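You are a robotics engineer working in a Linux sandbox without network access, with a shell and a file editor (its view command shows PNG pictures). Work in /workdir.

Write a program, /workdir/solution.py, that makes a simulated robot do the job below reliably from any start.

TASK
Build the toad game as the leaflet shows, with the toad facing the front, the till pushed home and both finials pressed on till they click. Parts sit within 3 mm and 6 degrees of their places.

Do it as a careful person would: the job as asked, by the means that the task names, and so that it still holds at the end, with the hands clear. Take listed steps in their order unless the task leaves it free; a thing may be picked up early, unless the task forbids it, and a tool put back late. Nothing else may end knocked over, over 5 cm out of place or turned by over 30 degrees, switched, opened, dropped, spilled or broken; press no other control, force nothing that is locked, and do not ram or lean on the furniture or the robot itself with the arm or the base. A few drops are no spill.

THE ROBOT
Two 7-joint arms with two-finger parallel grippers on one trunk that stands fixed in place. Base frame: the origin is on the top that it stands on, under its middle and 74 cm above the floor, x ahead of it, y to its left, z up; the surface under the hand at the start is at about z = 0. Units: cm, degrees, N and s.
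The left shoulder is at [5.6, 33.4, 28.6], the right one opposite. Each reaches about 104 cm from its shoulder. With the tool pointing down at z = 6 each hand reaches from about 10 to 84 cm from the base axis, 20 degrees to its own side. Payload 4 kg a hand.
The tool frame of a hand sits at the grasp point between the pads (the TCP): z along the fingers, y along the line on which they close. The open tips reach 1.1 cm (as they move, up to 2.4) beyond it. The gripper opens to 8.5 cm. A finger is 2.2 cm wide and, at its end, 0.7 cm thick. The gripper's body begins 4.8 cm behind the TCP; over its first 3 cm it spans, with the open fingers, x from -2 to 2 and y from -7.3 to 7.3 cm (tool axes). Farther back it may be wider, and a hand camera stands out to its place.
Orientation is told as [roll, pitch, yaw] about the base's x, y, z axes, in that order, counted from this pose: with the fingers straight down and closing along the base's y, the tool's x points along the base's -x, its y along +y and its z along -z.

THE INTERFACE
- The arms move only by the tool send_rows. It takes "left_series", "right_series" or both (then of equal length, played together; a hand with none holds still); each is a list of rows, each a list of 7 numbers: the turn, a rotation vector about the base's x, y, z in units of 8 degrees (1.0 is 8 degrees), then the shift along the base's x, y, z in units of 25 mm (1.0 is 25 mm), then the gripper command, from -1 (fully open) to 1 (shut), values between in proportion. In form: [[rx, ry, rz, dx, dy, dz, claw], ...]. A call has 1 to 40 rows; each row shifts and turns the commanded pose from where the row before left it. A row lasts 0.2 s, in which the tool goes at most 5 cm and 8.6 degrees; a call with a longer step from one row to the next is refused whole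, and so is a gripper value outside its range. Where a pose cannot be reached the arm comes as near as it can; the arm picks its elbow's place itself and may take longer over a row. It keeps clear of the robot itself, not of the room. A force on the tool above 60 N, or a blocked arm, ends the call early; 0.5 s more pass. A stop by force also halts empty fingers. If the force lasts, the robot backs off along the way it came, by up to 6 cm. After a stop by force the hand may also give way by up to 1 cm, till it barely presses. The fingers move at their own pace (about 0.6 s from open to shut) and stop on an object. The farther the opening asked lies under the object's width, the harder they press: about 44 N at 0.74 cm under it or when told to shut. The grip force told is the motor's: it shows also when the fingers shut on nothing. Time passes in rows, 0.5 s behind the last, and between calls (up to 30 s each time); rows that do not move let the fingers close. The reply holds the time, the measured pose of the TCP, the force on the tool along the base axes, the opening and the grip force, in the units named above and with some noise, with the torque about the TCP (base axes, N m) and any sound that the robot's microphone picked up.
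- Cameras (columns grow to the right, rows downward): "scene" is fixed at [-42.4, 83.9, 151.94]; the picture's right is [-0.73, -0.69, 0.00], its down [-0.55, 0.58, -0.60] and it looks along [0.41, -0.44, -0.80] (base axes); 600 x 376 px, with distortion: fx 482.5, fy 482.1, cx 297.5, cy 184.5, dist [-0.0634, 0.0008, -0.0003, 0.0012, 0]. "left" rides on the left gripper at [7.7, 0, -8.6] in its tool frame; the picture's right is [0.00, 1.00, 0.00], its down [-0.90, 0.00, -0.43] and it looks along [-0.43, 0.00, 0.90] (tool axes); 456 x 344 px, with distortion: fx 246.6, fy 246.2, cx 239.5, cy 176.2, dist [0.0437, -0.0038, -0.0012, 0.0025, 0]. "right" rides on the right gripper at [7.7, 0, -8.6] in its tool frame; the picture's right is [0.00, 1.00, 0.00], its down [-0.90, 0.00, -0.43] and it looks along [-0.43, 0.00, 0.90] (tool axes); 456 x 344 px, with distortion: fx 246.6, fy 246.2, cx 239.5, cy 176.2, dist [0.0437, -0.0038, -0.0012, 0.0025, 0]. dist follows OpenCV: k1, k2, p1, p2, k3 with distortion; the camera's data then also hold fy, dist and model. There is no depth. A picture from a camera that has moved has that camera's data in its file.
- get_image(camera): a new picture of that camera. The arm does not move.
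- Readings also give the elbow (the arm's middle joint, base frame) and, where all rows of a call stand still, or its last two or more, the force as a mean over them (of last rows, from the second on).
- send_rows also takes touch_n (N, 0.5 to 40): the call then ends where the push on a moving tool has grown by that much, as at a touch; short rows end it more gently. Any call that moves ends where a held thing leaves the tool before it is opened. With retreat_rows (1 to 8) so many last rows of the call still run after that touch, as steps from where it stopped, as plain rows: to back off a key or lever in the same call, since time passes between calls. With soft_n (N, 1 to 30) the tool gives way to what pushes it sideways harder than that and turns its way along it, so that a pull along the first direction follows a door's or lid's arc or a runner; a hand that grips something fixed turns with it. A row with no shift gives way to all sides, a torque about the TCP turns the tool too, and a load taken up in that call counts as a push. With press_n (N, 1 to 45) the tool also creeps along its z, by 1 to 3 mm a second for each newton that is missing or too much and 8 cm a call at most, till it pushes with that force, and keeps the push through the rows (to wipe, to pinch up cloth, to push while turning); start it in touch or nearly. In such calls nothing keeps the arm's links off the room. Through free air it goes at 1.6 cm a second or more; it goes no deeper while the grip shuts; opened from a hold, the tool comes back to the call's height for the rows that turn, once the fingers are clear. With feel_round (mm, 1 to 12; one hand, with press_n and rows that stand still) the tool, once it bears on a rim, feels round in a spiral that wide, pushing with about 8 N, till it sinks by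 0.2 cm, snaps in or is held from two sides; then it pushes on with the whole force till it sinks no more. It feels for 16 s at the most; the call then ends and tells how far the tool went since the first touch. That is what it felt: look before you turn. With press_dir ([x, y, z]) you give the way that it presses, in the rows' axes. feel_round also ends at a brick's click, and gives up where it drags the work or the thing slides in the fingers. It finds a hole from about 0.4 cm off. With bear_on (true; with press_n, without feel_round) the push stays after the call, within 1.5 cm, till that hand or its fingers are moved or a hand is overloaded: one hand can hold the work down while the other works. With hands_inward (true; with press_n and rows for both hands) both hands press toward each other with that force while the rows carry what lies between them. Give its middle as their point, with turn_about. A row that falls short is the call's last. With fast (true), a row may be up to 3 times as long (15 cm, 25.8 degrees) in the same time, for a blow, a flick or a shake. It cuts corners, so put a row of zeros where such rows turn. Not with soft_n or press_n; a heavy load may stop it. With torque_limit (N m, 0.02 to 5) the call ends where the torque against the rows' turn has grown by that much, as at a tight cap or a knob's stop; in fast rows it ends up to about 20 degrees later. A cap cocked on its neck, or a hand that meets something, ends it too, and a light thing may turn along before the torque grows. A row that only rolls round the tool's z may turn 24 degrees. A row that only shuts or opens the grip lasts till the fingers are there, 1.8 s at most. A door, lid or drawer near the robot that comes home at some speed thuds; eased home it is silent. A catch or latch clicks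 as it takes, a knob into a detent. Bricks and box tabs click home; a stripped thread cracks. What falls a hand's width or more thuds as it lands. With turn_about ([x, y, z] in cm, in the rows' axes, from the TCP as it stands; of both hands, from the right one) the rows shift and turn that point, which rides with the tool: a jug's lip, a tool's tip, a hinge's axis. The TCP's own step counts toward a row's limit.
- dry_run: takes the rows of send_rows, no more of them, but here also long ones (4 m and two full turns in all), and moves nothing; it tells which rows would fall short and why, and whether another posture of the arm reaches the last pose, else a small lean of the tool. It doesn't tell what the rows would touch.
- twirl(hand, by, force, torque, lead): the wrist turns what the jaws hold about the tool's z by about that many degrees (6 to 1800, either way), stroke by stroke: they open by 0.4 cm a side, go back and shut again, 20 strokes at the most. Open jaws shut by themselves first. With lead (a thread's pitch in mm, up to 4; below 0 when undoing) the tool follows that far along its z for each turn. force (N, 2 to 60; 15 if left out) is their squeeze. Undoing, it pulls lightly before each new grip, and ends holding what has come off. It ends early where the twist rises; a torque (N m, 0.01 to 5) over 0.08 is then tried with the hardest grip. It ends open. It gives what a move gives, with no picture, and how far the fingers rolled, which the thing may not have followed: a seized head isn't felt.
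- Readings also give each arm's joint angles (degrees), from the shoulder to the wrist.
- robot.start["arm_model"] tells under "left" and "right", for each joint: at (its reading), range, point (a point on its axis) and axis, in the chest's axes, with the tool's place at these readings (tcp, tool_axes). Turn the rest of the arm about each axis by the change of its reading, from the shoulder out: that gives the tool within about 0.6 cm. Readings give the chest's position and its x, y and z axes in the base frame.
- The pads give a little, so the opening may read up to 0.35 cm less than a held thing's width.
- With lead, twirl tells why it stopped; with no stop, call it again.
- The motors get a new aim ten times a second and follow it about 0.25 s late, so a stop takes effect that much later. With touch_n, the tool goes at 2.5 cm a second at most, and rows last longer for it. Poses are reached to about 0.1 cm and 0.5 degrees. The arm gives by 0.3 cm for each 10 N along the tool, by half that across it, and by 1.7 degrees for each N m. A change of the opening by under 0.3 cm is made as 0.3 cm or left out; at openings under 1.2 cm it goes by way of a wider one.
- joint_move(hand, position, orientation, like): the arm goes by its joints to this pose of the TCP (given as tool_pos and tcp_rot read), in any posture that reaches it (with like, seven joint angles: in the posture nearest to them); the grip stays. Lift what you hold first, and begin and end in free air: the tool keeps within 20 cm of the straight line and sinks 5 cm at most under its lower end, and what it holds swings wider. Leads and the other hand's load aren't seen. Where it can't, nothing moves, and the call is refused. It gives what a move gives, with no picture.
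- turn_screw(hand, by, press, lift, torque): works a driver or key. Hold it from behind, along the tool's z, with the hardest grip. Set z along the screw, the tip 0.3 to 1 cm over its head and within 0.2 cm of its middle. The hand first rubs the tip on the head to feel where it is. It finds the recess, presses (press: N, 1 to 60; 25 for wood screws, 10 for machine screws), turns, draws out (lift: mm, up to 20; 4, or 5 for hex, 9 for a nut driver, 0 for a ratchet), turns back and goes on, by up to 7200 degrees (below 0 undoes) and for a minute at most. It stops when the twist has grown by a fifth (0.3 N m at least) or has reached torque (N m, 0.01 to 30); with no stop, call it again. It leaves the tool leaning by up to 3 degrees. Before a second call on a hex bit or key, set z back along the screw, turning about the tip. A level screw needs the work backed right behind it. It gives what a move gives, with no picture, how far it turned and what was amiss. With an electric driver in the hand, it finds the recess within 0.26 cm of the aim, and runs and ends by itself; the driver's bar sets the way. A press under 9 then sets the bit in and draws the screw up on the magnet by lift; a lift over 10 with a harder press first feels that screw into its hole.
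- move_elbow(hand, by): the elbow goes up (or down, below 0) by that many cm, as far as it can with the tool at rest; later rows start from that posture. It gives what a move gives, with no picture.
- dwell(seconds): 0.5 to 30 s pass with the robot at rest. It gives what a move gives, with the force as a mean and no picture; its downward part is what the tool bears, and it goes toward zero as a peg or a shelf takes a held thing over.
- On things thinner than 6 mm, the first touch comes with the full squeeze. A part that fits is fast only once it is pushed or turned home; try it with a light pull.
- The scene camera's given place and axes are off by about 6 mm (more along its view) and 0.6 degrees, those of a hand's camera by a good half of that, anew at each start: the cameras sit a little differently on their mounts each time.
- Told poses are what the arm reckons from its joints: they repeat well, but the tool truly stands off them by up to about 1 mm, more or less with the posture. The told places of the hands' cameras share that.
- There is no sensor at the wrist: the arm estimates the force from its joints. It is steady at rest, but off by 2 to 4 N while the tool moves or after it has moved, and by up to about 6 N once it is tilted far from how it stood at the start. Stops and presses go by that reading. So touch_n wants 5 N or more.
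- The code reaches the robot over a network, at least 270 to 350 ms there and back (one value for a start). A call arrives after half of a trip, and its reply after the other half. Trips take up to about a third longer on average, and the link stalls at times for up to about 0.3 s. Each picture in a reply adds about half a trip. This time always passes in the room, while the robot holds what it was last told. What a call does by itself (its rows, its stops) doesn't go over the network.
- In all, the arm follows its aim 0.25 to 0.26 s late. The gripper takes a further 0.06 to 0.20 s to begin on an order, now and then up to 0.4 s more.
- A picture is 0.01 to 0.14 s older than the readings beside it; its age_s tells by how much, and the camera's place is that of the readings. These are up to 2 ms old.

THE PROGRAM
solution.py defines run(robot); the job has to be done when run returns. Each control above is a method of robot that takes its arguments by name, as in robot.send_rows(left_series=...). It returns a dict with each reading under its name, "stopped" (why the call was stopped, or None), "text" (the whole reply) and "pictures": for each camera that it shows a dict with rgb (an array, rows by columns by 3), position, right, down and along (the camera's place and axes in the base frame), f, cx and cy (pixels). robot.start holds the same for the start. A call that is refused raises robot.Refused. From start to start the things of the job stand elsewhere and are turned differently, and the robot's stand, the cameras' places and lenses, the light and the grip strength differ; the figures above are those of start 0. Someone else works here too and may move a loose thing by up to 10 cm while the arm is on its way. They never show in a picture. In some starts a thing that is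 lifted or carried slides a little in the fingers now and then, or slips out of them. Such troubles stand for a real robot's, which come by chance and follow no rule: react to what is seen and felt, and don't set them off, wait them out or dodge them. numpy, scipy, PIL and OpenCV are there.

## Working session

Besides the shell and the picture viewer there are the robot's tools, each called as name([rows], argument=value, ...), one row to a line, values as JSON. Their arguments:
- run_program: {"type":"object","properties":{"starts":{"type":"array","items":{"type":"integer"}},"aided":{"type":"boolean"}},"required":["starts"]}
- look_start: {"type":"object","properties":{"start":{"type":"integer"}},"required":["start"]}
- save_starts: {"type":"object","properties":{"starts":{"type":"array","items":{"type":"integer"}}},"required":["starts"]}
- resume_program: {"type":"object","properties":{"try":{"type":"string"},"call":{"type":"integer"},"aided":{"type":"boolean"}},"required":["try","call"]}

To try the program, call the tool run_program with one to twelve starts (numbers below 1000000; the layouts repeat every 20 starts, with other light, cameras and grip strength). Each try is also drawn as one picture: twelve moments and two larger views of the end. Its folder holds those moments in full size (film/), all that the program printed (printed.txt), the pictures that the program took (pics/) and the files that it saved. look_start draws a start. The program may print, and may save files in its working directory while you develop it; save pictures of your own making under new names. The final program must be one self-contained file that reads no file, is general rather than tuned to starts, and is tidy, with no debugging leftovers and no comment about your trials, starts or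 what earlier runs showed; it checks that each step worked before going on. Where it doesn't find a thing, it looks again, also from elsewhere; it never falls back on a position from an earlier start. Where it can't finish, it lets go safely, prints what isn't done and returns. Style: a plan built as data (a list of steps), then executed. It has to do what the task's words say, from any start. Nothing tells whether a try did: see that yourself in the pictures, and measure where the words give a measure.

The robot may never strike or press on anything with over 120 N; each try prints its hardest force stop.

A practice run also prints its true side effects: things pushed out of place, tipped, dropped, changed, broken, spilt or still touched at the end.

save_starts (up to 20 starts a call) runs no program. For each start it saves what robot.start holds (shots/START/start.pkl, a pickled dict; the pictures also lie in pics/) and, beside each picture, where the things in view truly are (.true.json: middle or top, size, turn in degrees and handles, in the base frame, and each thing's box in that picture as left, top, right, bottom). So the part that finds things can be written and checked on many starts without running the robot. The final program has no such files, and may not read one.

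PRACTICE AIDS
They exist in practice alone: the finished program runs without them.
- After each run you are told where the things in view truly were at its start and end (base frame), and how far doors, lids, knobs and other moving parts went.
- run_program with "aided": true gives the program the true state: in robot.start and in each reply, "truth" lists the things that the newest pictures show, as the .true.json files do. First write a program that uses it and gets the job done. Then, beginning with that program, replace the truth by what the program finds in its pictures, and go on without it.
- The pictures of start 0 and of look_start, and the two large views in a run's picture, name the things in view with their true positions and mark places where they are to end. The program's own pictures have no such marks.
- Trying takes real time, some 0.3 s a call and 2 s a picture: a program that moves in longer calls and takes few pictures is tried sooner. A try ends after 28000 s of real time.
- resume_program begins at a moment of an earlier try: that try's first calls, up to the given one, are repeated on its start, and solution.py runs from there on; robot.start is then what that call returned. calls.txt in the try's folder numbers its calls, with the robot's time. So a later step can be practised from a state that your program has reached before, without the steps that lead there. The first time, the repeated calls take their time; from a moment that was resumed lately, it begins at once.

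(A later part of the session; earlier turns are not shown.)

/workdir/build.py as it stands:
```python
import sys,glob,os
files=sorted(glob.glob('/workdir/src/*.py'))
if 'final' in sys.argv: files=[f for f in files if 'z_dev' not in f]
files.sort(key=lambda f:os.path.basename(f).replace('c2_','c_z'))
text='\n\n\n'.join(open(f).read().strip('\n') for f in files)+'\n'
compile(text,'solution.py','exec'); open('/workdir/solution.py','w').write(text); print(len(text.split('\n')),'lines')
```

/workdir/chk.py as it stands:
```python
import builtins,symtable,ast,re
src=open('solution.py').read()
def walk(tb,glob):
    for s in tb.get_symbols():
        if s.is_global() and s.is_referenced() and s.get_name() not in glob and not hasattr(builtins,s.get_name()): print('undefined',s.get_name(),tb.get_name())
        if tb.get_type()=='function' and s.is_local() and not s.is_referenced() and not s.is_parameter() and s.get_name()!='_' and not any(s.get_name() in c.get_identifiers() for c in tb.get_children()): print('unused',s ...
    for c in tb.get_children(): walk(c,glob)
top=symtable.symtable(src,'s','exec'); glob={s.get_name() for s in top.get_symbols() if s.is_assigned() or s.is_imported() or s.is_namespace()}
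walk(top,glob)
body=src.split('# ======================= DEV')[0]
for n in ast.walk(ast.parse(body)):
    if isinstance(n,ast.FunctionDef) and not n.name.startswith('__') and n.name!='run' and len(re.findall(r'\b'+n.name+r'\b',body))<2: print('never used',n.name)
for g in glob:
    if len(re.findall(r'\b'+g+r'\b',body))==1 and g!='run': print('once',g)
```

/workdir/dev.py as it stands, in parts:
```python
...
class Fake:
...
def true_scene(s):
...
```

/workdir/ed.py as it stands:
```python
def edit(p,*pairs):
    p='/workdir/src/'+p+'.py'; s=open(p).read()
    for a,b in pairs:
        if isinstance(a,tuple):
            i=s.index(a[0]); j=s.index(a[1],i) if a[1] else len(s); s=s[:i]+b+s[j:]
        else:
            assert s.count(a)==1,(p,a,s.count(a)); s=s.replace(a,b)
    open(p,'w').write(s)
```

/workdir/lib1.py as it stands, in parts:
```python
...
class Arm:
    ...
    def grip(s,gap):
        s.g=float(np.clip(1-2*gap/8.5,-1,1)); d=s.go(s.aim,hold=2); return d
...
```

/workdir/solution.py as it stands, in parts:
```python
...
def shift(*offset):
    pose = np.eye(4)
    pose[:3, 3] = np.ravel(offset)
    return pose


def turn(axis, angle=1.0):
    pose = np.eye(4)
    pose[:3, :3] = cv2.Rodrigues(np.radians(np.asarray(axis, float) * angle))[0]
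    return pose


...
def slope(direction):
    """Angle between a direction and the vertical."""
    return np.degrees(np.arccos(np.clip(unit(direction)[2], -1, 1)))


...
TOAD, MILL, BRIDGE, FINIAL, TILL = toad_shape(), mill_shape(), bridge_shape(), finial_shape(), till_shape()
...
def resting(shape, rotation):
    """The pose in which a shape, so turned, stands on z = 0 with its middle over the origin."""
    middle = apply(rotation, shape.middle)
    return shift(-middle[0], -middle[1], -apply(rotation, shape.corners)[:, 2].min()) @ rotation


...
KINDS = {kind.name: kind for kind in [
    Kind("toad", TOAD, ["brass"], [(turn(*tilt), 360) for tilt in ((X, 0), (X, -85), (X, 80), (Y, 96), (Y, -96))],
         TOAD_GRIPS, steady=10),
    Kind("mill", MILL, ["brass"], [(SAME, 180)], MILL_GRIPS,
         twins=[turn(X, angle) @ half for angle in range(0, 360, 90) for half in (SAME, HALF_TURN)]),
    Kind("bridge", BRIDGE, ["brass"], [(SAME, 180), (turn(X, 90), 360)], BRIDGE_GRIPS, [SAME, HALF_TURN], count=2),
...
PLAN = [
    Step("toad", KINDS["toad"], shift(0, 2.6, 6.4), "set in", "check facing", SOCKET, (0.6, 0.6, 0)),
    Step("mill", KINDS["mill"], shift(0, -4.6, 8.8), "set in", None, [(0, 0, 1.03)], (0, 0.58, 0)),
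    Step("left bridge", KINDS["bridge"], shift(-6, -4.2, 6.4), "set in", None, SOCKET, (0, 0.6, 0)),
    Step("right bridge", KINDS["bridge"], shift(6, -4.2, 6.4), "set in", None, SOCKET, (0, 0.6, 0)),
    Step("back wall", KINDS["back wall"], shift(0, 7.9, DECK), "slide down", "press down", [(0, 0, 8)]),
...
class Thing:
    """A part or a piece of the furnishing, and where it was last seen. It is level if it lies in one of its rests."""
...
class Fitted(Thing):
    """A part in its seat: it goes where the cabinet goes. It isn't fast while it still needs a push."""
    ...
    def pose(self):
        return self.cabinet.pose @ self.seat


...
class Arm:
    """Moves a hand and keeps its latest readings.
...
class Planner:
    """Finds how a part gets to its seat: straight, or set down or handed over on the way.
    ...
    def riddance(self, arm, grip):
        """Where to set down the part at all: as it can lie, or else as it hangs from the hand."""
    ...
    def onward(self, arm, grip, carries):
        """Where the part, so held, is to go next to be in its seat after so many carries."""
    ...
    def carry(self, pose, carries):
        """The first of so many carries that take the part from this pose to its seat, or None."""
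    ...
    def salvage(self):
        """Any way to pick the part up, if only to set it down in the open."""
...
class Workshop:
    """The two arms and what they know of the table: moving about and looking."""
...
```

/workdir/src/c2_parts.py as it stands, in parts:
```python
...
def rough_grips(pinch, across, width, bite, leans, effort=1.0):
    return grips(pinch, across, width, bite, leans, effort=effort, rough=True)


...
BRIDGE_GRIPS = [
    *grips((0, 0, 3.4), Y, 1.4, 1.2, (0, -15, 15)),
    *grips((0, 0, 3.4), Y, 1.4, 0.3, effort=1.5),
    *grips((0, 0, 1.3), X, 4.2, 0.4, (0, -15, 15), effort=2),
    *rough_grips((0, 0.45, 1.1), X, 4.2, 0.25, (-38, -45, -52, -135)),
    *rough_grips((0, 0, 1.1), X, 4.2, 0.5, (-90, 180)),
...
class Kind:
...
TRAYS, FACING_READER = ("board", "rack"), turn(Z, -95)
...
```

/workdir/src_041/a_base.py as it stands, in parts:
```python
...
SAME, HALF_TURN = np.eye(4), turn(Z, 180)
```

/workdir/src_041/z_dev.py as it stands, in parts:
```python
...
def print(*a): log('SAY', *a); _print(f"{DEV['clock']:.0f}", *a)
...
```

```bash
cd /workdir && cat src/l_arm.py src/n_job.py
```

```text
# ---------------------------------------------------------------------------
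# One arm
# ---------------------------------------------------------------------------

OPEN, SHUT = 8.5, 0.0
EMPTY = 0.25        # the opening under which the fingers hold nothing
TOUCH = 7           # the force that counts as a touch
OVER_GAME = 24      # a height at which the hand is over the game
CLEAR_HEIGHT = 34   # and one at which it is over everything with any part


class Setback(Exception):
    """Something didn't go as planned."""


def raised(pose, height):
    """The pose, lifted to at least this height."""
    return shift(0, 0, max(0, height - pose[2, 3])) @ pose


def between(start, goal, pace):
    """Poses that lead from one pose to another in steps of a row."""
    distance, angle = apart(start, goal)
    count = int(np.ceil(max(distance / pace, angle / 7.5, 1)))
    return [blend(start, goal, share) for share in np.arange(1, count + 1) / count]


class Arm:
    """Moves a hand and keeps its latest readings.

    `tool` is the measured pose and `sent` the pose that the arm has been told to hold.
    A part in the hand is `part`, held by `grip`. `clicked` is set when a click is heard.
    """

    def __init__(self, robot, side):
        self.robot, self.side = robot, side
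        self.outward = 1 if side == "left" else -1
        self.opening, self.parked, self.clicked = OPEN, False, False
        self.part = self.grip = self.other = None
        self.offset = np.zeros(3)
        self.read(robot.start)
        chest = shift(robot.start["chest position"])
        chest[:3, :3] = np.array(robot.start["chest axes"]).T
        self.chain = Chain(robot.start["arm_model"][side], chest)
        self.camera = Camera(robot.start["pictures"][side], self.tool)

    def read(self, reply, sent=None):
        self.tool = shift(reply[f"{self.side}_tool_pos"] + self.offset)
        self.tool[:3, :3] = Rotation.from_euler("xyz", reply[f"{self.side}_tcp_rot"], degrees=True).as_matrix()
        self.sent = self.tool = self.tool @ DOWN
        self.angles, self.elbow = np.array(reply[f"{self.side}_joint angles"]), np.array(reply[f"{self.side}_elbow"])
        self.gap, self.force = reply[f"{self.side}_finger_gap"], np.array(reply[f"{self.side}_ft_force"])
        self.stopped, self.clock = reply["stopped"], reply["clock"]
        heard = " ".join(line for line in reply["text"].splitlines() if line.startswith("heard"))
        self.clicked |= "snap" in heard or "click" in heard
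        if sent is not None and not self.stopped and self.at(sent, 0.25, 0.7):
            self.sent = shift((self.tool - sent)[:3, 3] / 2) @ sent
        if self.part:
            self.part.pose = self.tool @ inv(self.grip.tool)
            if self.gap < EMPTY:
                name, self.part.lost, self.part = self.part.kind.name, True, None
                raise Setback(f"the {name} slipped out of the fingers")

    def look(self):
        return View(self.robot.get_image(camera=self.side)["pictures"][self.side], self.camera, self.gap, self.tool)

    def reconcile(self, views):
        """The tool's readings are off by a fixed shift. Views with the hand turned tell it from the camera's mount."""
        rows = np.vstack([np.c_[view.reading[:3, :3], X, Y] for view in views])
        answer = np.linalg.lstsq(rows, np.ravel([(view.told - view.reading)[:3, 3] for view in views]), rcond=None)[0]
        turns = Rotation.from_matrix([view.reading[:3, :3].T @ view.told[:3, :3] for view in views])
        self.camera.mount = shift(answer[:3]) @ turn(turns.mean().as_rotvec(degrees=True))
        offset = np.r_[answer[3:], 0]
        self.offset, self.tool, self.sent = self.offset + offset, shift(offset) @ self.tool, shift(offset) @ self.sent
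        for view in views:
            view.develop()

    def at(self, pose, distance=0.5, angle=1.0):
        return within(self.tool, pose, distance, angle)

    def fits(self, grip):
        """Whether the fingers stand as they do on a part that is so gripped."""
        return abs(self.gap - grip.width + 0.05) < (0.45 if grip.rough else 0.22)

    def play(self, poses, **options):
        """Sends the hand through poses that lie a row apart. False if it was stopped or fell short."""
        for first in range(0, len(poses), 40):
            chunk = poses[first:first + 40]
            rows = [[*(rotvec(b @ inv(a)) / 8).tolist(), *((b - a)[:3, 3] / 2.5).tolist(), 1 - 2 * self.opening / OPEN]
                    for a, b in zip([self.sent] + chunk, chunk)]
            self.read(self.robot.send_rows(**{f"{self.side}_series": rows}, **options), chunk[-1])
            if self.stopped or not self.at(chunk[-1], 2, 3):
                return False
        return True

    def glide(self, goal, pace=3.5, **options):
        return self.play(between(self.sent, goal, pace), **options)

    def go(self, goal, pace=3.5, **options):
        """Goes straight to a pose in free air."""
        if self.glide(goal, pace, **options) and not self.at(goal, 0.25) and length(self.force) < TOUCH + 2:
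            self.glide(goal, pace, **options)
        if self.stopped or not self.at(goal):
            raise Setback(f"the {self.side} hand didn't get where it was sent")

    def move(self, offset, pace=3.5):
        self.go(shift(offset) @ self.sent, pace)

    def feel(self, goal, pace=0.4, touch=TOUCH):
        """Goes toward a pose till the hand meets something; a touch that gives way again doesn't count."""
        for _ in range(4):
            before = self.tool
            if self.glide(goal, pace, touch_n=touch) or self.at(before, 0.08):
                break

    def press(self, force, rows=3, **options):
        """Pushes along the tool, then lets the push off."""
        self.play([self.sent] * rows, press_n=force, **options)
        self.glide(self.sent @ shift(0, 0, -0.03 * force - 0.3), 1)

    def close_in(self, goal):
        """Goes to a pose nearby as exactly as the arm can. It skips very small steps, hence the detours."""
        self.go(goal, 1.5)
        for _ in range(3):
            error = goal - self.tool
            if length(error[:2, 3]) > 0.06 or abs(error[2, 3]) > 0.1 or abs(rotvec(inv(goal) @ self.tool)[2]) > 0.15:
                self.play([shift(0, 0, 0.2) @ goal @ turn(Z, 0.7), goal])

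    def set_fingers(self, opening):
        self.opening = min(opening, OPEN)
        self.play([self.sent])

    def swing(self, goal):
        """Poses that lead straight to the goal, rolling the way that ends in an easy posture; and that posture."""
        postures = self.chain.postures(goal)
        if not postures:
            raise Setback(f"a place is out of the {self.side} arm's reach")
        posture = min(postures, key=lambda angles: self.chain.strain(angles) + abs(angles[6] - self.angles[6]) / 300)
        unrolled = align(self.sent[:3, 2], goal[:3, 2]) @ self.sent
        unrolled[:3, 3] = goal[:3, 3]
        angles = self.angles
        for pose in between(self.sent, unrolled, 8):
            angles = self.chain.follow(raised(pose, OVER_GAME), angles)[0]
        wanted, roll = posture[6] - angles[6], rotvec(inv(unrolled) @ goal)[2]
        roll += 360 * np.round((wanted * self.chain.axes[6] @ self.chain.tool[:3, 2] - roll) / 360)
        distance, angle = apart(self.sent, unrolled)
        shares = np.linspace(0, 1, 2 + int(max(distance / (3.5 if self.part else 4.3), np.hypot(angle, roll) / 7.4)))
        return [blend(self.sent, unrolled, share) @ turn(Z, roll * share) for share in shares], posture

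    def strain(self, tool):
        """How awkward a pose is for this arm."""
        postures = self.chain.postures(tool)
        return self.chain.strain(postures[0]) + max(0, -self.outward * tool[1, 3]) / 25 if postures else np.inf

    def cramped(self, posture):
        return self.chain.strain(self.angles) > self.chain.strain(posture) + 1.2

    def twisted(self):
        """Whether the shoulder is wound so far from rest that rows would soon meet a joint's limit."""
        return abs(self.angles[2] - Chain.REST[2]) > 95 or abs(self.angles[0]) > 135

    def rearrange(self, goal, **options):
        """Goes by the joints, to take up another posture."""
        orientation = Rotation.from_matrix((goal @ DOWN)[:3, :3]).as_euler("xyz", degrees=True)
        self.read(self.robot.joint_move(hand=self.side, position=goal[:3, 3].tolist(),
                                        orientation=orientation.tolist(), **options))
# ---------------------------------------------------------------------------
# The job
# ---------------------------------------------------------------------------

AIRSPACE = Shape(1.5, green=[box((-11, 11), (-9, 9), (0, 16.5))])


def overhead(point, height, yaw):
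    return shift(np.clip(point[0], 22, 52), point[1], height) @ turn(Z, yaw) @ DOWN


class Askew(Setback):
    """A part lies so in the fingers that it has to be set down and taken anew."""


class Workshop:
    """The two arms and what they know of the table: moving about and looking."""

    def __init__(self, robot):
        self.robot, self.scene, self.surveyed = robot, Scene(), False
        self.arms = self.right, self.left = Arm(robot, "right"), Arm(robot, "left")
        self.right.other, self.left.other = self.left, self.right

    def crossing_height(self, arm, path):
        """The least height at which the hand and its part pass well over everything along a path."""
        if len(self.scene.furnishing) < len(FURNISHING):
            return CLEAR_HEIGHT - 8
        obstacles = self.scene.bodies(arm.part) + [Body(AIRSPACE, self.scene.cabinet)]
        load = hands([SAME], max(arm.gap, arm.opening))
        load += [Body(arm.part.shape, inv(arm.grip.tool))] if arm.part else []
        for height in range(8, CLEAR_HEIGHT, 2):
            tools = [raised(tool, height) for tool in path[::2] + path[-1:]]
            movers = [Body(shape, tool @ place) for tool in tools for shape, place in load]
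            if min(lowest(*body) for body in movers) > 3 and clearance(movers, obstacles, 2.1) > 2:
                return height
        return CLEAR_HEIGHT

    def transit(self, arm, goal):
        """Takes a hand straight up, across and straight down to a pose."""
        path, posture = arm.swing(goal)
        arm.parked = False
        height = self.crossing_height(arm, path)
        path = [raised(pose, height) for pose in path]
        easy = not arm.twisted()
        if easy:
            rise = between(arm.sent, path[0], 3.5) + path[:1] if path[0][2, 3] > arm.sent[2, 3] + 0.3 else []
            easy = arm.play(rise + path[1:]) and not arm.cramped(posture)
            if arm.stopped:
                raise Setback(f"the {arm.side} arm met something")
        if not easy:
            self.unwind(arm, goal, posture)
            arm.go(raised(goal, height))
        if not arm.at(goal):
            arm.go(goal)

    def unwind(self, arm, goal, posture):
        """Takes an arm by its joints over a goal, if need be by way of its own side: to an easy posture, or to any."""
        if arm.tool[2, 3] < CLEAR_HEIGHT - 2:
            arm.glide(raised(arm.sent, CLEAR_HEIGHT))
        over = raised(goal, CLEAR_HEIGHT)
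        poses = [shift(share * ((40, 20 * arm.outward, over[2, 3]) - over[:3, 3]) + rise * Z) @ over
                 for share, rise in ((0, 0), (0.3, 0), (0.6, 3), (1, 6))]
        for choosy, pose in itertools.product((True, False), poses):
            if (choosy or not arm.at(over)) and (postures := arm.chain.postures(pose)):
                like = min(postures, key=lambda angles: abs(angles[6] - posture[6])).tolist()
                with suppress(self.robot.Refused):
                    arm.rearrange(pose, **({"like": like} if choosy else {}))
                    break
        if not arm.at(over):
            arm.glide(over)

    def park(self, arm):
        """Takes an arm out to its side, with its elbow too."""
        if not arm.parked:
            poses = [overhead((33, 50 * arm.outward), 36, yaw) for yaw in range(0, 360, 45)]
            self.transit(arm, min(poses, key=lambda pose: arm.strain(pose) + apart(arm.tool, pose)[1] / 90))
            if arm.outward * arm.elbow[1] < 30:
                easiest = min(poses, key=arm.strain)
                self.unwind(arm, easiest, arm.chain.postures(easiest)[0])
            arm.parked = True

    def give_turn(self, arm):
        """Clears the table's airspace for one arm."""
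        self.park(arm.other)

    def view(self, arm, point, height, yaw):
        arm.opening = arm.opening if arm.part else OPEN
        self.transit(arm, overhead(point, height, yaw))
        return arm.look()

    def views_round(self, arm, point, height, yaws, off=5):
        return [self.view(arm, point - off * turn(Z, yaw)[:3, 0], height, yaw) for yaw in yaws]

    def looker(self, point):
        """The arm that is to look at a place: one whose camera isn't blocked by a part, and that is near."""
        arm = min(self.arms, key=lambda arm: (
            bool(arm.part), arm.outward * point[1] < -15, arm.parked, -arm.outward * point[1]))
        self.give_turn(arm)
        return arm

    def survey(self):
        """Finds the furnishing, calibrates each hand's camera on the cabinet and finds the parts."""
        overviews = {arm: self.view(arm, (34, y), 42, 0) for arm, y in ((self.right, -22), (self.left, 28))}
        views = list(overviews.values())
        if not self.scene.find_furnishing(FURNISHING["cabinet"], views):
            self.find_cabinet()
        for arm, tray in (self.left, "rack"), (self.right, "board"):
            self.give_turn(arm)
            self.calibrate(arm, overviews[arm])
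            self.scene.find_trays(views)
            self.scene.find_furnishing(FURNISHING["leaflet"], views)
            if tray in self.scene.furnishing:
                self.explore(self.scene.furnishing[tray].middle, [overviews[arm]])
        self.search(thorough=False)
        self.surveyed = True

    def calibrate(self, arm, overview):
        cabinet = self.scene.furnishing["cabinet"]
        for _ in range(3):
            views = [overview, *self.views_round(arm, cabinet.middle, 26, (-90, 180), off=-2)]
            arm.reconcile(views)
            if calibrate(arm.camera, views, cabinet):
                return
            self.find_cabinet()
            self.give_turn(arm)
            overview = self.view(arm, cabinet.middle, 38, 0)
        raise Setback("the cabinet can't be measured")

    def find_cabinet(self):
        """Looks for the cabinet from higher up, from more and more places."""
        known, views = self.scene.furnishing.get("cabinet"), []
        for point in [known.middle if known else (32, 5), (32, 5), (32, -12), (32, 24)]:
            arm = self.looker(point)
            views += [self.view(arm, point, 38, yaw) for yaw in (-90, 180)]
            if not self.surveyed:
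                find_cast([view for view in views if view.camera is arm.camera])
            if self.scene.find_furnishing(FURNISHING["cabinet"], views):
                self.scene.refine(self.scene.furnishing["cabinet"], views)
                return
        raise Setback("the cabinet can't be found")

    def explore(self, point, earlier=(), thorough=False):
        """Looks at a place from several sides, forgets the parts that are gone from there and adds those not known."""
        arm, scene, views = self.looker(point), self.scene, []
        yaws = (180, 90, -90, 0) if arm is self.left else (180, -30, -90, 90)
        for yaw in yaws[:4 if thorough else 2]:
            with suppress(Setback):
                views += self.views_round(arm, point, 25 + scene.ground(point) / 2, [yaw], 6 * thorough)
        if not views:
            return
        if thorough:    # what has fallen may lie close to the cabinet
            self.track_cabinet(*views, glimpse=True)
        held = [arm.part for arm in self.arms]
        scene.loose = [part for part in scene.loose if part in held or not (part.lost or scene.gone(part, views))]
        known = len(scene.loose)
        views += earlier
        for name in *TRAYS, "leaflet":
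            scene.revise(FURNISHING[name], views)
        scene.find_parts(views, point, thorough)
        for part in scene.loose[known:]:
            scene.refine(part, views)

    def search(self, places=(), thorough=True):
        """Looks for the parts whose whereabouts aren't known: at some likely places first, then all over the table."""
        start = places[0] if places else np.zeros(3)
        grid = [np.array((x, y, 0.0)) for x in (24, 44) for y in range(-44, 45, 22)]
        for point in [*places, *sorted(grid, key=lambda point: length(point - start))]:
            if self.scene.missing():
                self.explore(point, thorough=thorough)

    def track_cabinet(self, *views, glimpse=False):
        """Follows small shifts of the cabinet. A mere glimpse of it is too little to tell that it is gone."""
        cabinet = self.scene.furnishing["cabinet"]
        pose, found = settle(cabinet, views, (0.3, 0.3, 0, 0, 0, 1.5), self.scene.bodies(cabinet), (7, 3, 1.5))
        if found.support > 0.28:
            cabinet.pose = pose
        elif found.count > 30 and not glimpse:
            cabinet.lost = True
            raise Setback("the cabinet isn't where it was")

    def track_part(self, arm, view):
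        """Measures how a wall or the till lies between the fingers, in which it may have slid or pivoted."""
        part, pads = arm.part, np.array((0, 0, fingertip(arm.grip.width) - 0.8))
        follow = follow_till if part.shape is TILL else follow_wall
        held, support = follow(part.shape, view, inv(arm.grip.tool), pads, [*view.hand, *self.scene.bodies(part)])
        if support < 0.3:
            raise Askew(f"the {part.kind.name} has shifted in the fingers")
        arm.grip, part.pose = arm.grip._replace(tool=inv(held)), view.tool @ held
```

```bash
cd /workdir && export OMP_NUM_THREADS=1 && cat > t143.py <<'EOF'
from dev import *
np.set_printoptions(suppress=True,precision=2)
rng=np.random.default_rng(1)
for st in (228,):
    f=Fake(st%20); arms=[Arm(f,'right'),Arm(f,'left')]; arms[0].other,arms[1].other=arms[1],arms[0]
    for a in (165,135,105):
      for k in range(2):
        sc=true_scene(st); cab=sc.furnishing['cabinet']; B=KINDS['bridge']
        sc.loose=[p for p in sc.loose if p.kind.name not in('toad','mill','bridge')]
        sc.fitted={s.name:Fitted(s.kind,s.seat,cab) for s in PLAN[:3]}
        p=Thing(B,shift(50,0,0)@turn(Z,rng.uniform(0,360))@resting(BRIDGE,turn(Y,a))); sc.loose.append(p)
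        pl=Planner(sc,arms,p,PLAN[3],sc.cabinet); t=time.time()
        for c in (1,2,3):
            w=pl.carry(p.pose,c)
            if w: break
        else: c='salvage'; w=pl.salvage()
        if w:
            tg=pl.onward(w.arm,w.grip,c) if c!='salvage' else pl.riddance(w.arm,w.grip)
            print(st,a,c,w.arm.side,round(w.cost,1),w.grip.width,w.grip.rough,'lean',round(slope(-(w.source.pose@w.grip.tool)[:3,2])),'next tilt',round(slope(tg.pose[:3,2])),round(time.time()-t,1))
        else: print(st,a,'none')
EOF
timeout 400 python t143.py; python build.py final; python chk.py | grep -v unused; awk 'length>120' solution.py
```

```text
228 165 3 right 8.2 4.2 True lean 47 next tilt 90 16.6
228 165 3 left 8.4 4.2 True lean 47 next tilt 90 18.0
228 135 salvage left 1.5 1.4 True lean 0 next tilt 135 2.4
228 135 salvage right 1.5 1.4 True lean 0 next tilt 135 2.1
228 105 salvage left 1.7 1.4 True lean 15 next tilt 90 2.1
228 105 salvage left 1.7 1.4 True lean 15 next tilt 90 2.1
2439 lines
```

```bash
cd /workdir && export OMP_NUM_THREADS=1 && cat > /tmp/e.py <<'EOF'
from ed import edit
edit('c2_parts',
("""    *rough_grips((1.8, 0, 1.9), Y, 1.4, 0.6, (45, 90, 135)),""","""    *rough_grips((1.8, 0, 1.9), Y, 1.4, 0.6, (52, 90, 135)),"""),
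("""    Kind("bridge", BRIDGE, ["brass"], [(SAME, 180), (turn(X, 90), 360), *((turn(Y, a), 360) for a in (165, 135, 105))],
         BRIDGE_GRIPS,""","""    Kind("bridge", BRIDGE, ["brass"], [(SAME, 180), (turn(X, 90), 360), *ON_ITS_ARCH],
         BRIDGE_GRIPS,"""),
("""TRAYS, FACING_READER = ("board", "rack"), turn(Z, -95)
""","""TRAYS, FACING_READER = ("board", "rack"), turn(Z, -95)
ON_ITS_ARCH = [(turn(Y, tilt), 360) for tilt in (-105, -135, -165)]
"""))
EOF
PYTHONPATH=. python /tmp/e.py && sed -i 's/turn(Y,a)/turn(Y,-a)/; s/for st in (228,)/for st in (228,3)/' t143.py && timeout 500 python t143.py
```

```text
228 165 3 right 9.2 4.2 True lean 47 next tilt 90 22.4
228 165 3 right 6.4 1.4 True lean 30 next tilt 105 13.5
228 135 3 right 5.8 1.4 True lean 0 next tilt 105 8.6
228 135 3 left 5.7 1.4 True lean 0 next tilt 105 7.4
228 105 3 right 5.6 1.4 True lean 15 next tilt 105 7.9
228 105 3 right 5.6 1.4 True lean 15 next tilt 105 8.9
3 165 salvage right 3.1 4.2 True lean 15 next tilt 135 16.6
3 165 salvage right 3.9 1.4000000000000057 True lean 0 next tilt 135 3.0
3 135 3 left 5.7 1.4 True lean 0 next tilt 105 14.0
3 135 salvage right 4.0 1.400000000000003 True lean 0 next tilt 105 4.8
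3 105 salvage right 6.0 1.5978102908167457 True lean 24 next tilt 105 5.2
3 105 3 left 5.4 1.4 True lean 15 next tilt 105 7.5
```

```bash
cd /workdir && python build.py final; python chk.py | grep -v unused; awk 'length>120' solution.py; sed -n 180,204p runs/046_start228/calls.txt | cut -c1-200; ls runs/046_start228/pics | sed -n 25,45p | tr '\n' ' '
```

```text
2440 lines
180 373.7 s get_image
181 375.3 s send_rows
182 377.4 s send_rows
183 378.7 s send_rows
184 379.7 s send_rows
185 380.0 s get_image
186 381.2 s send_rows
187 382.8 s send_rows
188 384.1 s send_rows
189 401.3 s send_rows
190 402.3 s send_rows
191 403.6 s send_rows
192 405.1 s send_rows
193 405.4 s get_image
194 406.6 s send_rows
195 408.9 s send_rows
196 410.2 s send_rows
197 411.6 s send_rows
198 412.6 s send_rows
199 412.9 s get_image
200 414.1 s send_rows
201 415.4 s send_rows
202 416.6 s send_rows
203 417.8 s send_rows
204 419.7 s send_rows
032_right.json 032_right.png 035_right.json 035_right.png 038_right.json 038_right.png 041_right.json 041_right.png 055_right.json 055_right.png 061_right.json 061_right.png 070_right.json 070_right.png 073_right.json 073_right.png 075_right.json 075_right.png 079_right.json 079_right.png 093_right.json 
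```

resume_program(try="046_start228", call=197)

```text
start 228: the program crashed; ended at 412 s after 0 calls; force stops 0; side effects: sp bridge1 is still touched; picture: runs/047_start228/film.png
truly, at the start (base frame, cm): toad game cabinet middle [31.3, 6.6, 7.9], turned -93.0 degrees; back wall middle [34.0, 34.5, 5.0], turned 0.0 degrees; side wall middle [34.0, 29.0, 4.6], turned 0.0 degrees; side wall middle [34.0, 23.5, 4.6], turned 0.0 degrees; brass toad middle [35.4, -16.8, 3.5], turned -91.0 degrees; brass mill middle [41.8, -17.0, 1.9], turned -91.0 degrees; brass bridge middle [35.9, -24.1, 2.7], turned -1.0 degrees; brass bridge middle [35.8, -29.3, 2.7], turned -1.0 degrees; score till middle [27.2, -22.7, 2.3], turned -91.0 degrees; brass finial middle [42.2, -25.5, 2.4], turned -91.0 degrees; brass finial middle [42.1, -30.0, 2.4], turned -91.0 degrees; wall board rack middle [34.0, 29.0, 1.1], turned -90.0 degrees; brass parts board middle [33.7, -22.8, 1.0], turned -91.0 degrees; toad game leaflet middle [60.2, -30.5, 13.3], turned -95.0 degrees
truly, at the end (base frame, cm): toad game cabinet middle [31.3, 6.6, 7.9], turned -93.0 degrees; back wall middle [34.0, 34.5, 5.0], turned 0.0 degrees; side wall middle [34.0, 29.0, 4.6], turned 0.0 degrees; side wall middle [34.0, 23.5, 4.6], turned 0.0 degrees; brass toad middle [33.6, 6.6, 9.1], turned -93.0 degrees; brass mill middle [26.7, 6.9, 8.8], turned 86.0 degrees; brass bridge middle [27.4, 12.8, 8.3], turned -93.0 degrees; brass bridge middle [26.1, 1.0, 8.9], turned -93.0 degrees; score till middle [26.3, -24.7, 2.3], turned -74.0 degrees; brass finial middle [42.1, -25.5, 2.4], turned -91.0 degrees; brass finial middle [42.1, -30.0, 2.4], turned -91.0 degrees; brass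 parts board middle [33.7, -22.8, 1.0], turned -91.0 degrees; wall board rack middle [34.0, 29.0, 1.1], turned -90.0 degrees
Traceback (most recent call last):
  File "solution.py", line 2431, in run
    builder = Builder(robot, PLAN)
  File "solution.py", line 1944, in __init__
    super().__init__(robot)
    ~~~~~~~~~~~~~~~~^^^^^^^
  File "solution.py", line 1757, in __init__
    self.arms = self.right, self.left = Arm(robot, "right"), Arm(robot, "left")
                                        ~~~^^^^^^^^^^^^^^^^
  File "solution.py", line 1335, in __init__
    self.camera = Camera(robot.start["pictures"][side], self.tool)
                         ~~~~~~~~~~~~~~~~~~~~~~~^^^^^^
KeyError: 'right'
```

```bash
cd /workdir && cat src/z_dev.py; grep -n get_image runs/046_start228/calls.txt | tr '\n' ';' | cut -c1-1800; echo; ls runs/046_start228/pics/*.png | xargs -n1 basename | tr '\n' ' '
```

```text
# ======================= DEV ONLY =======================
import pickle, time, traceback, sys
DEV = dict(n=0, truth=[], clock=0, calls=0, text='')
LOG = open('log.txt', 'w', buffering=1)
class Budget(BaseException): pass
def fmt(v, d=2): return '[' + ' '.join(f'{x:.{d}f}' for x in np.ravel(v)) + ']'
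def caller(k=2):
    f = sys._getframe(k); names = []
    while f and len(names) < 2:
        if f.f_code.co_name not in ('play', 'glide', 'go', 'move', 'wrapped', '<listcomp>', '<lambda>', 'dev_play', 'dev_look', 'dev_measure', 'settle', 'fit'): names.append(f.f_code.co_name)
        f = f.f_back
    return '<'.join(names)
def log(*a): _print(f"{DEV['clock']:.0f}#{DEV['calls']}", *a, file=LOG)
_print = print
def print(*a): log('SAY', *a); _print(f"{DEV['clock']:.0f}", *a)
class Spy:
    def __init__(s, r): s.r = r; s.start = r.start; s.Refused = r.Refused; DEV['keys'] = set(r.start); DEV['t0'] = r.start['clock']
    def __getattr__(s, n):
        def f(**k):
            DEV['calls'] += 1
            if DEV['clock'] - DEV['t0'] > MAX_CLOCK or DEV['n'] > MAX_LOOKS: raise Budget()
            if n == 'joint_move': log('try JM', k['hand'], fmt(k['position'], 0))
            d = getattr(s.r, n)(**k); DEV['clock'] = d.get('clock', DEV['clock']); DEV['reply'] = d; DEV['text'] = d.get('text', '')
            if n == 'get_image': DEV['truth'] = d.get('truth', [])
            if n == 'joint_move': log('JOINT_MOVE', k['hand'], fmt(k['position'], 0), fmt(k.get('like', []), 0), fmt(d[k['hand'] + '_joint angles'], 0))
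            return d
        return f
MAX_CLOCK, MAX_LOOKS = 1800, 260
_play, _look, _measure, _run = Arm.play, Arm.look, measure, run
def dev_play(s, poses, **o):
    try: ok = _play(s, poses, **o)
    finally:
        extra = [l[:160] for l in DEV['text'].split('\n') if l.split(':')[0] not in DEV['keys'] and 'joints allow' not in l and 'mean force' not in l and 'changed by as much' not in l and l.strip()]
        log(s.side[0], caller(), len(poses), *[f'{k}={v}' for k, v in o.items() if k != 'touch_n'], fmt(s.tool[:3, 3]), 'e', fmt((poses[-1] - s.tool)[:3, 3]), f'{apart(s.tool, poses[-1])[1]:.1f}', 'F', fmt(s.force, 0), 'g', s.gap,
            *(['q', fmt(s.angles, 0)] if 'transit' in caller() else []), 'TOUCH' if s.stopped and 'changed by' in s.stopped else '', *extra)
    return ok
def truth_of(s):
    t = [t for t in DEV['truth'] if s.part and s.part.kind.name in t['name'].replace('toad game', '')]
    if not t: return ''
    t = min(t, key=lambda t: length(s.part.middle - t['centre']))
    return f"true-est {fmt(s.tool[:3, :3].T @ (t['centre'] - s.part.middle))} tilt {t['tilt']}/{slope(s.part.pose[:3, 2]):.1f} yaw {t['yaw']}/{heading(s.part.pose[:3, 0]):.1f}"
def dev_look(s):
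    v = _look(s); DEV['n'] += 1; v.number = DEV['n']; p = DEV['reply']['pictures'][s.side]; B = DEV['builder']
    pickle.dump(dict(picture=p, reading=s.tool, side=s.side, gap=s.gap, mount=s.camera.mount, error=s.camera.error, cream=s.camera.cream, truth=DEV['truth'], where=caller(), calls=DEV['calls'],
                     things=[(t.kind.name, t.pose) for t in [*B.scene.furnishing.values(), *B.scene.loose]], fitted=[(n, t.kind.name, t.seat) for n, t in B.scene.fitted.items()],
                     held=s.part and (s.part.kind.name, s.grip.tool, s.grip.width)), open(f"v{DEV['n']:03d}.pkl", 'wb'))
    log('LOOK', DEV['n'], s.side[0], caller(), truth_of(s))
    return v
def dev_measure(sightings, *a, **k):
    f = _measure(sightings, *a, **k); DEV['found'] = f; shape = sightings[0].shape
    name = [n for n, kind in {**FURNISHING, **KINDS}.items() if kind.shape is shape][0]
    if not any(n in caller() for n in ('follow', 'guess', 'gone')): log('   measure', name, caller(), fmt(f.values[:15] if len(f.values) > 6 else f.values), f'sup {f.support:.2f}')
    return f
Arm.play, Arm.look, measure = dev_play, dev_look, dev_measure
def wrap(cls, name, say):
    old = getattr(cls, name)
    def wrapped(s, *a, **k):
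        t = time.process_time(); r = old(s, *a, **k); m = say(s, a, r)
        if m is not None: log('  ', name, m, f'({time.process_time() - t:.1f}s)' if time.process_time() - t > 1 else '')
        return r
    setattr(cls, name, wrapped)
def spied(f):
    def g(shape, view, held, pads, blockers):
        t = time.process_time(); r = f(shape, view, held, pads, blockers); DEV['held'] = (r[1], time.process_time() - t); return r
    return g
follow_wall, follow_till = spied(follow_wall), spied(follow_till)
_track = Workshop.track_part
def dev_track(s, arm, *a, **k):
    g = arm.grip.tool
    try: _track(s, arm, *a, **k)
    finally:
        m = arm.part.shape.middle
        log('   held', arm.part.kind.name, 'moved', fmt(apply(inv(arm.grip.tool), m) - apply(inv(g), m)), fmt(rotvec(inv(arm.grip.tool) @ g), 1), f"sup {DEV['held'][0]:.2f}", truth_of(arm))
Workshop.track_part = dev_track
def save_state(s, a, r):
    sc = s.scene
    pickle.dump(dict(arms={m.side: (m.offset, m.camera.mount, m.camera.error, m.camera.cream, m.parked) for m in s.arms},
                     things=[(t.kind.name, t.pose) for t in [*sc.furnishing.values(), *sc.loose]], fitted=[(n, t.kind.name, t.seat) for n, t in sc.fitted.items()]), open(f"state{DEV['calls']}.pkl", 'wb'))
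    return f'======== {a[0].name} {a[0].name in sc.fitted}'
wrap(Builder, 'advance', save_state)
RESUME = None
ONLY = []
if ONLY: PLAN[:] = [s for s in PLAN if s.name in ONLY]
def restore(s):
    d = pickle.load(open(RESUME, 'rb')); sc = s.scene
    for m in s.arms:
        m.offset, m.camera.mount, m.camera.error, m.camera.cream, m.parked = d['arms'][m.side]; m.read(s.robot.start)
    for k, T in d['things']:
        if k in FURNISHING: sc.furnishing[k] = Thing(FURNISHING[k], T)
        else: sc.loose.append(Thing(KINDS[k], T))
    sc.fitted = {n: Fitted(KINDS[k], T, sc.furnishing['cabinet']) for n, k, T in d['fitted']}
    sc.fitted[d['fitted'][-1][0]].fast = not [p for p in PLAN if p.name == d['fitted'][-1][0]][0].finish
    s.surveyed = True
if RESUME: Workshop.survey = restore
wrap(Scene, 'offsets', lambda s, a, r: ' '.join(f'{k}{fmt(v)}' for k, v in r.items()))
_pick = Builder.pick_up
def dev_pick(s, c):
    log('PICK', c.part.kind.name, c.arm.side, 'g', [i for i, g in enumerate(c.part.kind.grips) if g is c.grip], c.grip.width, 'rough' * c.grip.rough, f'cost {c.cost:.1f} open {c.source.opening:.1f}', fmt(c.part.middle, 1), 'level' * c.part.level, f'lean {slope(-(c.source.pose @ c.grip.tool)[:3, 2]):.0f}')
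    _pick(s, c)
    if c.part.kind.name == 'toad' and DEV.get('flip'):
        log('DROP flip', DEV['flip']); c.arm.grip = c.arm.grip._replace(tool=turn(Z, DEV.pop('flip')) @ c.arm.grip.tool)
Builder.pick_up = dev_pick
wrap(Planner, 'dragging', lambda s, a, r: f'DROP drag {r and (r.arm.side, fmt(r.way[0][:3, 3], 1), fmt(r.way[-1][:3, 3], 1), round(apart(r.way[0], r.way[-1])[1]))}')
wrap(Planner, 'salvage', lambda s, a, r: f'DROP salvage {r and (r.arm.side, round(r.cost, 1))}')
wrap(Builder, 'short_by', lambda s, a, r: f'{r.mean():.2f} {r.min():.2f} {r.max():.2f}')
wrap(Scene, 'gone', lambda s, a, r: f'{a[0].kind.name} {r} {fmt(s.agreement(*a)[1:3])}' if r or s.agreement(*a).share < .4 and s.agreement(*a).seen > .5 else None)
wrap(Scene, 'find_parts', lambda s, a, r: ' '.join(f'{p.kind.name}{fmt(p.middle, 1)}/{slope(p.pose[:3, 2]):.0f}' for p in s.loose))
wrap(Scene, 'find_furnishing', lambda s, a, r: f'{a[0].name} {r and fmt(s.furnishing[a[0].name].middle, 1)}')
_explore = Workshop.explore
def dev_explore(s, point, *a, **k):
    known = [p for p in s.scene.loose if not p.lost]; n = DEV['n']; t = time.process_time()
    _explore(s, point, *a, **k)
    if k.get('thorough'):
        log('EXPLORED views', n + 1, DEV['n'], f'{time.process_time() - t:.0f}s')
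        for p in s.scene.loose:
            if p not in known:
                T = [t for t in DEV['truth'] if p.kind.name in t['name'].replace('toad game', '')]
                log('FOUND', p.kind.name, fmt(p.middle, 1), f'tilt {slope(p.pose[:3, 2]):.0f}', 'level' * p.level, 'true', [(t['centre'], t['tilt'], t['yaw']) for t in sorted(T, key=lambda t: length(p.middle - t['centre']))[:1]])
Workshop.explore = dev_explore
DROPS = {}
_transit = Workshop.transit
def dev_transit(s, arm, goal):
    name = arm.part and arm.part.kind.name
    if DROPS.get(name) and caller() .split('<')[0] in ('set_in', 'slide_down', 'slide_in'):
        share = DROPS[name].pop(0)
        if isinstance(share, str):
            sc = s.scene; rng = DEV['rng']; obs = sc.bodies(arm.part) + [Body(STAND, SAME)]; game = [Body(a, sc.cabinet @ b) for a, b in sc.game()]; best = None
            for _ in range(4000):
                q = apply(sc.cabinet, np.r_[rng.uniform(-1, 1, 2) * ((15, 13) if share == 'side' else (8.5, 6.5)), 0]); g = sc.ground(q)
                if (g == DECK) != (share == 'deck') or arm.outward * q[1] < -15: continue
                if share == 'deck' and np.abs(apply(inv(sc.cabinet), q)[0]) < 5 and apply(inv(sc.cabinet), q)[1] < 3.5: continue
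                h = rng.uniform(0.4, 2.5 if share == 'side' else 7)
                R = turn(turn(Z, rng.uniform(0, 360))[:3, 0], rng.uniform(0, 50)) @ turn(Z, rng.uniform(0, 360)) @ DOWN
                P = shift(q[0], q[1], g + h) @ resting(arm.part.shape, R @ inv(arm.grip.tool)); T = P @ arm.grip.tool
                c = clearance([Body(arm.part.shape, P)], game, 1)
                if c < 0.3 or share == 'side' and c > 0.6 or clearance([Body(arm.part.shape, P)], obs, 1) < 0.3: continue
                if room([shift(0, 0, l) @ T for l in (0, 3, 6, 10)], arm.gap + 1, obs) < 0.35 or arm.strain(T) > 3 or arm.strain(raised(T, 26)) > 3: continue
                if not best or h < best[0]: best = h, T
                if share == 'side' or h < 3: break
            if best:
                _transit(s, arm, best[1]); part = arm.part; log('DROP', share, name, fmt(apply(inv(sc.cabinet), part.middle), 1)); arm.part = None; arm.set_fingers(arm.gap + 1.0); part.lost = True
                arm.move(12 * Z, 1.5)
                raise Setback('dev drop')
        elif share is not None:
            path, _ = arm.swing(goal); h = s.crossing_height(arm, path)
            if share: 
                path = [raised(p, h) for p in path]; arm.play(between(arm.sent, path[0], 3.5) + path[:max(1, int(share * len(path)))])
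            log('DROP', name, fmt(arm.part.middle, 1)); part = arm.part; arm.part = None; arm.set_fingers(arm.gap + 1.0); part.lost = True
            raise Setback('dev drop')
    _transit(s, arm, goal)
Workshop.transit = dev_transit
_init = Workshop.__init__
def dev_init(s, robot):
    if RESUME: robot.start = {**robot.start, 'pictures': {c: robot.r.get_image(camera=c)['pictures'][c] for c in ('left', 'right')}}
    DEV['builder'] = s; _init(s, robot)
    if NEAR_TEST:
        DEV['rng'] = rng = np.random.default_rng(int(abs(robot.start['left_tool_pos'][0] * 1000 + robot.start['right_tool_pos'][1] * 100)))
        DROPS[str(rng.choice(['toad', 'mill', 'bridge', 'bridge']))] = ['side']
        if WALL_TEST: DROPS.clear(); DROPS[str(rng.choice(['side wall', 'side wall', 'back wall', 'till']))] = ['side']
    if DROP_TEST:
        rng = np.random.default_rng(int(abs(robot.start['left_tool_pos'][0] * 1000 + robot.start['right_tool_pos'][1] * 100)))
        for n in DROP_TEST: DROPS.setdefault(str(rng.choice(n)), []).append(rng.choice([0, 0.01, 0.2, 0.4, 0.6]))
        DEV['flip'] = int(rng.choice([0, 0, 90, 180]))
DROP_TEST, NEAR_TEST, WALL_TEST = [], True, True
Workshop.__init__ = dev_init
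def run(robot):
    try: _run(Spy(robot))
    except BaseException: print(traceback.format_exc()[-900:])
    log('END')
2:2 1.6 s get_image;4:4 4.1 s get_image;8:8 29.1 s get_image;10:10 32.9 s get_image;12:12 40.2 s get_image;14:14 44.0 s get_image;17:17 48.6 s get_image;20:20 54.0 s get_image;23:23 68.7 s get_image;25:25 72.6 s get_image;27:27 76.4 s get_image;29:29 81.9 s get_image;31:31 94.7 s get_image;42:42 112.7 s get_image;47:47 120.8 s get_image;55:55 131.5 s get_image;57:57 134.3 s get_image;59:59 138.3 s get_image;62:62 143.4 s get_image;74:74 165.2 s get_image;79:79 171.7 s get_image;92:92 188.7 s get_image;94:94 196.2 s get_image;103:103 212.3 s get_image;108:108 218.9 s get_image;123:123 242.1 s get_image;126:126 247.7 s get_image;135:135 264.2 s get_image;137:137 268.1 s get_image;139:139 275.8 s get_image;141:141 281.3 s get_image;143:143 284.4 s get_image;145:145 290.6 s get_image;147:147 308.0 s get_image;164:164 341.2 s get_image;166:166 346.7 s get_image;168:168 351.3 s get_image;180:180 373.7 s get_image;185:185 380.0 s get_image;193:193 405.4 s get_image;199:199 412.9 s get_image;210:210 427.3 s get_image;215:215 442.0 s get_image;225:225 457.2 s get_image;227:227 462.3 s get_image;229:229 465.0 s get_image;233:233 476.9 s get_image;240:240 489.1 s get_image;253:253 511.0 s get_image;260:260 521.7 s get_image;263:263 526.2 s get_image;265:265 528.8 s get_image;269:269 540.7 s get_image;271:271 543.4 s get_image;275:275 555.3 s get_image;282:282 565.2 s get_image;306:306 605.6 s get_image;316:316 620.4 s get_image;318:318 624.9 s get_image;320:320 627.7 s get_image;324:324 639.7 s get_image;326:326 642.5 s get_image;330:330 654.3 s get_image;337:337 664.1 s get_image;361:361 717.8 s get_image;372:372 740.1 s get_image;377:377 746.3 s get_image;388:388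 760.0 s get_image;399:399 779.7 s get_image;410:410 796.7 s get_image;412:412 802.3 s get_image;414:414 805.5 s get_i

000_left.png 000_right.png 000_scene.png 002_right.png 004_left.png 010_left.png 012_left.png 015_left.png 017_left.png 021_left.png 025_left.png 030_right.png 032_right.png 035_right.png 038_right.png 041_right.png 055_right.png 061_right.png 070_right.png 073_right.png 075_right.png 079_right.png 093_right.png 098_right.png 113_right.png 116_right.png 126_right.png 132_right.png 148_right.png 152_right.png 162_right.png 164_right.png 167_right.png 169_right.png 171_right.png 174_right.png 177_right.png 195_right.png 198_right.png 200_right.png 213_right.png 218_right.png 227_right.png 233_right.png 245_right.png 250_left.png 261_left.png 263_left.png 265_left.png 270_left.png 277_left.png 291_left.png 298_left.png 301_left.png 304_left.png 308_left.png 310_left.png 314_left.png 322_left.png 347_left.png 358_left.png 360_left.png 362_left.png 366_left.png 368_left.png 373_left.png 380_left.png 405_right.png 417_right.png 422_right.png 433_right.png 445_right.png 456_right.png 458_right.png 460_right.png 463_right.png 465_right.png 474_right.png 476_right.png 478_right.png 480_right.png 482_right.png 499_right.png 501_right.png 504_right.png 513_right.png 518_right.png 529_right.png 541_right.png 554_right.png 556_right.png 558_right.png 566_right.png 569_right.png 572_right.png 578_right.png 580_right.png 586_right.png 595_right.png 597_right.png 
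```

```bash
cd /workdir && cp solution.py tmp/final_048pre.py && python build.py && sed -i 's/^DROP_TEST, NEAR_TEST, WALL_TEST = .*/DROP_TEST, NEAR_TEST, WALL_TEST = [], False, False/' solution.py && cat >> solution.py <<'EOF'
PLAN[:] = PLAN[:4]
_i2 = Workshop.__init__
def i2(s, robot):
    robot.start = {**robot.start, 'pictures': {c: robot.r.get_image(camera=c)['pictures'][c] for c in ('left', 'right')}}
    _i2(s, robot)
Workshop.__init__ = i2
_e2 = Workshop.explore
def e2(s, *a, **k):
    if not s.scene.fitted and not s.surveyed:
        for st in PLAN[:3]:
            s.scene.fitted[st.name] = Fitted(st.kind, st.seat, s.scene.furnishing['cabinet']); s.scene.fitted[st.name].fast = True
    _e2(s, *a, **k)
Workshop.explore = e2
EOF
grep -n "class Fitted" -A14 src/*.py | head -30
```

```text
2611 lines
src/e_scene.py:23:class Fitted(Thing):
src/e_scene.py-24-    """A part in its seat: it goes where the cabinet goes. It isn't fast while it still needs a push."""
src/e_scene.py-25-
src/e_scene.py-26-    def __init__(self, kind, seat, cabinet, fast=True):
src/e_scene.py-27-        self.kind, self.shape, self.seat, self.cabinet, self.fast = kind, kind.shape, seat, cabinet, fast
src/e_scene.py-28-
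src/e_scene.py-29-    @property
src/e_scene.py-30-    def pose(self):
src/e_scene.py-31-        return self.cabinet.pose @ self.seat
src/e_scene.py-32-
src/e_scene.py-33-
src/e_scene.py-34-def solids_of(bodies, above=-np.inf, colours=()):
src/e_scene.py-35-    """The solids that may hide a thing, since they reach above some height, or pass for it by their colour."""
src/e_scene.py-36-    return [patch for patch in patches(bodies)
src/e_scene.py-37-            if patch.normal is None and (patch.points[:, 2].max() > above or patch.colour in colours)]
```

resume_program(try="046_start228", call=164, aided=true)

```text
start 228: the program ran to its end; ended at 661 s after 139 calls; force stops 0; side effects: none; picture: runs/048_start228/film.png
truly, at the start (base frame, cm): toad game cabinet middle [31.3, 6.6, 7.9], turned -93.0 degrees; back wall middle [34.0, 34.5, 5.0], turned 0.0 degrees; side wall middle [34.0, 29.0, 4.6], turned 0.0 degrees; side wall middle [34.0, 23.5, 4.6], turned 0.0 degrees; brass toad middle [35.4, -16.8, 3.5], turned -91.0 degrees; brass mill middle [41.8, -17.0, 1.9], turned -91.0 degrees; brass bridge middle [35.9, -24.1, 2.7], turned -1.0 degrees; brass bridge middle [35.8, -29.3, 2.7], turned -1.0 degrees; score till middle [27.2, -22.7, 2.3], turned -91.0 degrees; brass finial middle [42.2, -25.5, 2.4], turned -91.0 degrees; brass finial middle [42.1, -30.0, 2.4], turned -91.0 degrees; wall board rack middle [34.0, 29.0, 1.1], turned -90.0 degrees; brass parts board middle [33.7, -22.8, 1.0], turned -91.0 degrees; toad game leaflet middle [60.2, -30.5, 13.3], turned -95.0 degrees
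truly, at the end (base frame, cm): toad game cabinet middle [31.3, 6.6, 7.9], turned -93.0 degrees; back wall middle [34.0, 34.5, 5.0], turned 0.0 degrees; side wall middle [34.0, 29.0, 4.6], turned 0.0 degrees; side wall middle [34.0, 23.5, 4.6], turned 0.0 degrees; brass toad middle [33.6, 6.6, 9.1], turned -93.0 degrees; brass mill middle [26.7, 6.9, 8.8], turned 86.0 degrees; brass bridge middle [27.4, 12.8, 8.3], turned -93.0 degrees; brass bridge middle [26.8, 0.9, 8.3], turned 87.0 degrees; score till middle [26.3, -24.7, 2.3], turned -74.0 degrees; brass finial middle [42.1, -25.5, 2.4], turned -91.0 degrees; brass finial middle [42.1, -30.0, 2.4], turned -91.0 degrees; wall board rack middle [34.0, 29.0, 1.1], turned -90.0 degrees; toad game leaflet middle [60.2, -30.5, 13.3], turned -95.0 degrees; brass parts board middle [33.7, -22.8, 1.0], turned -91.0 degrees
661 The toad game is built.
```

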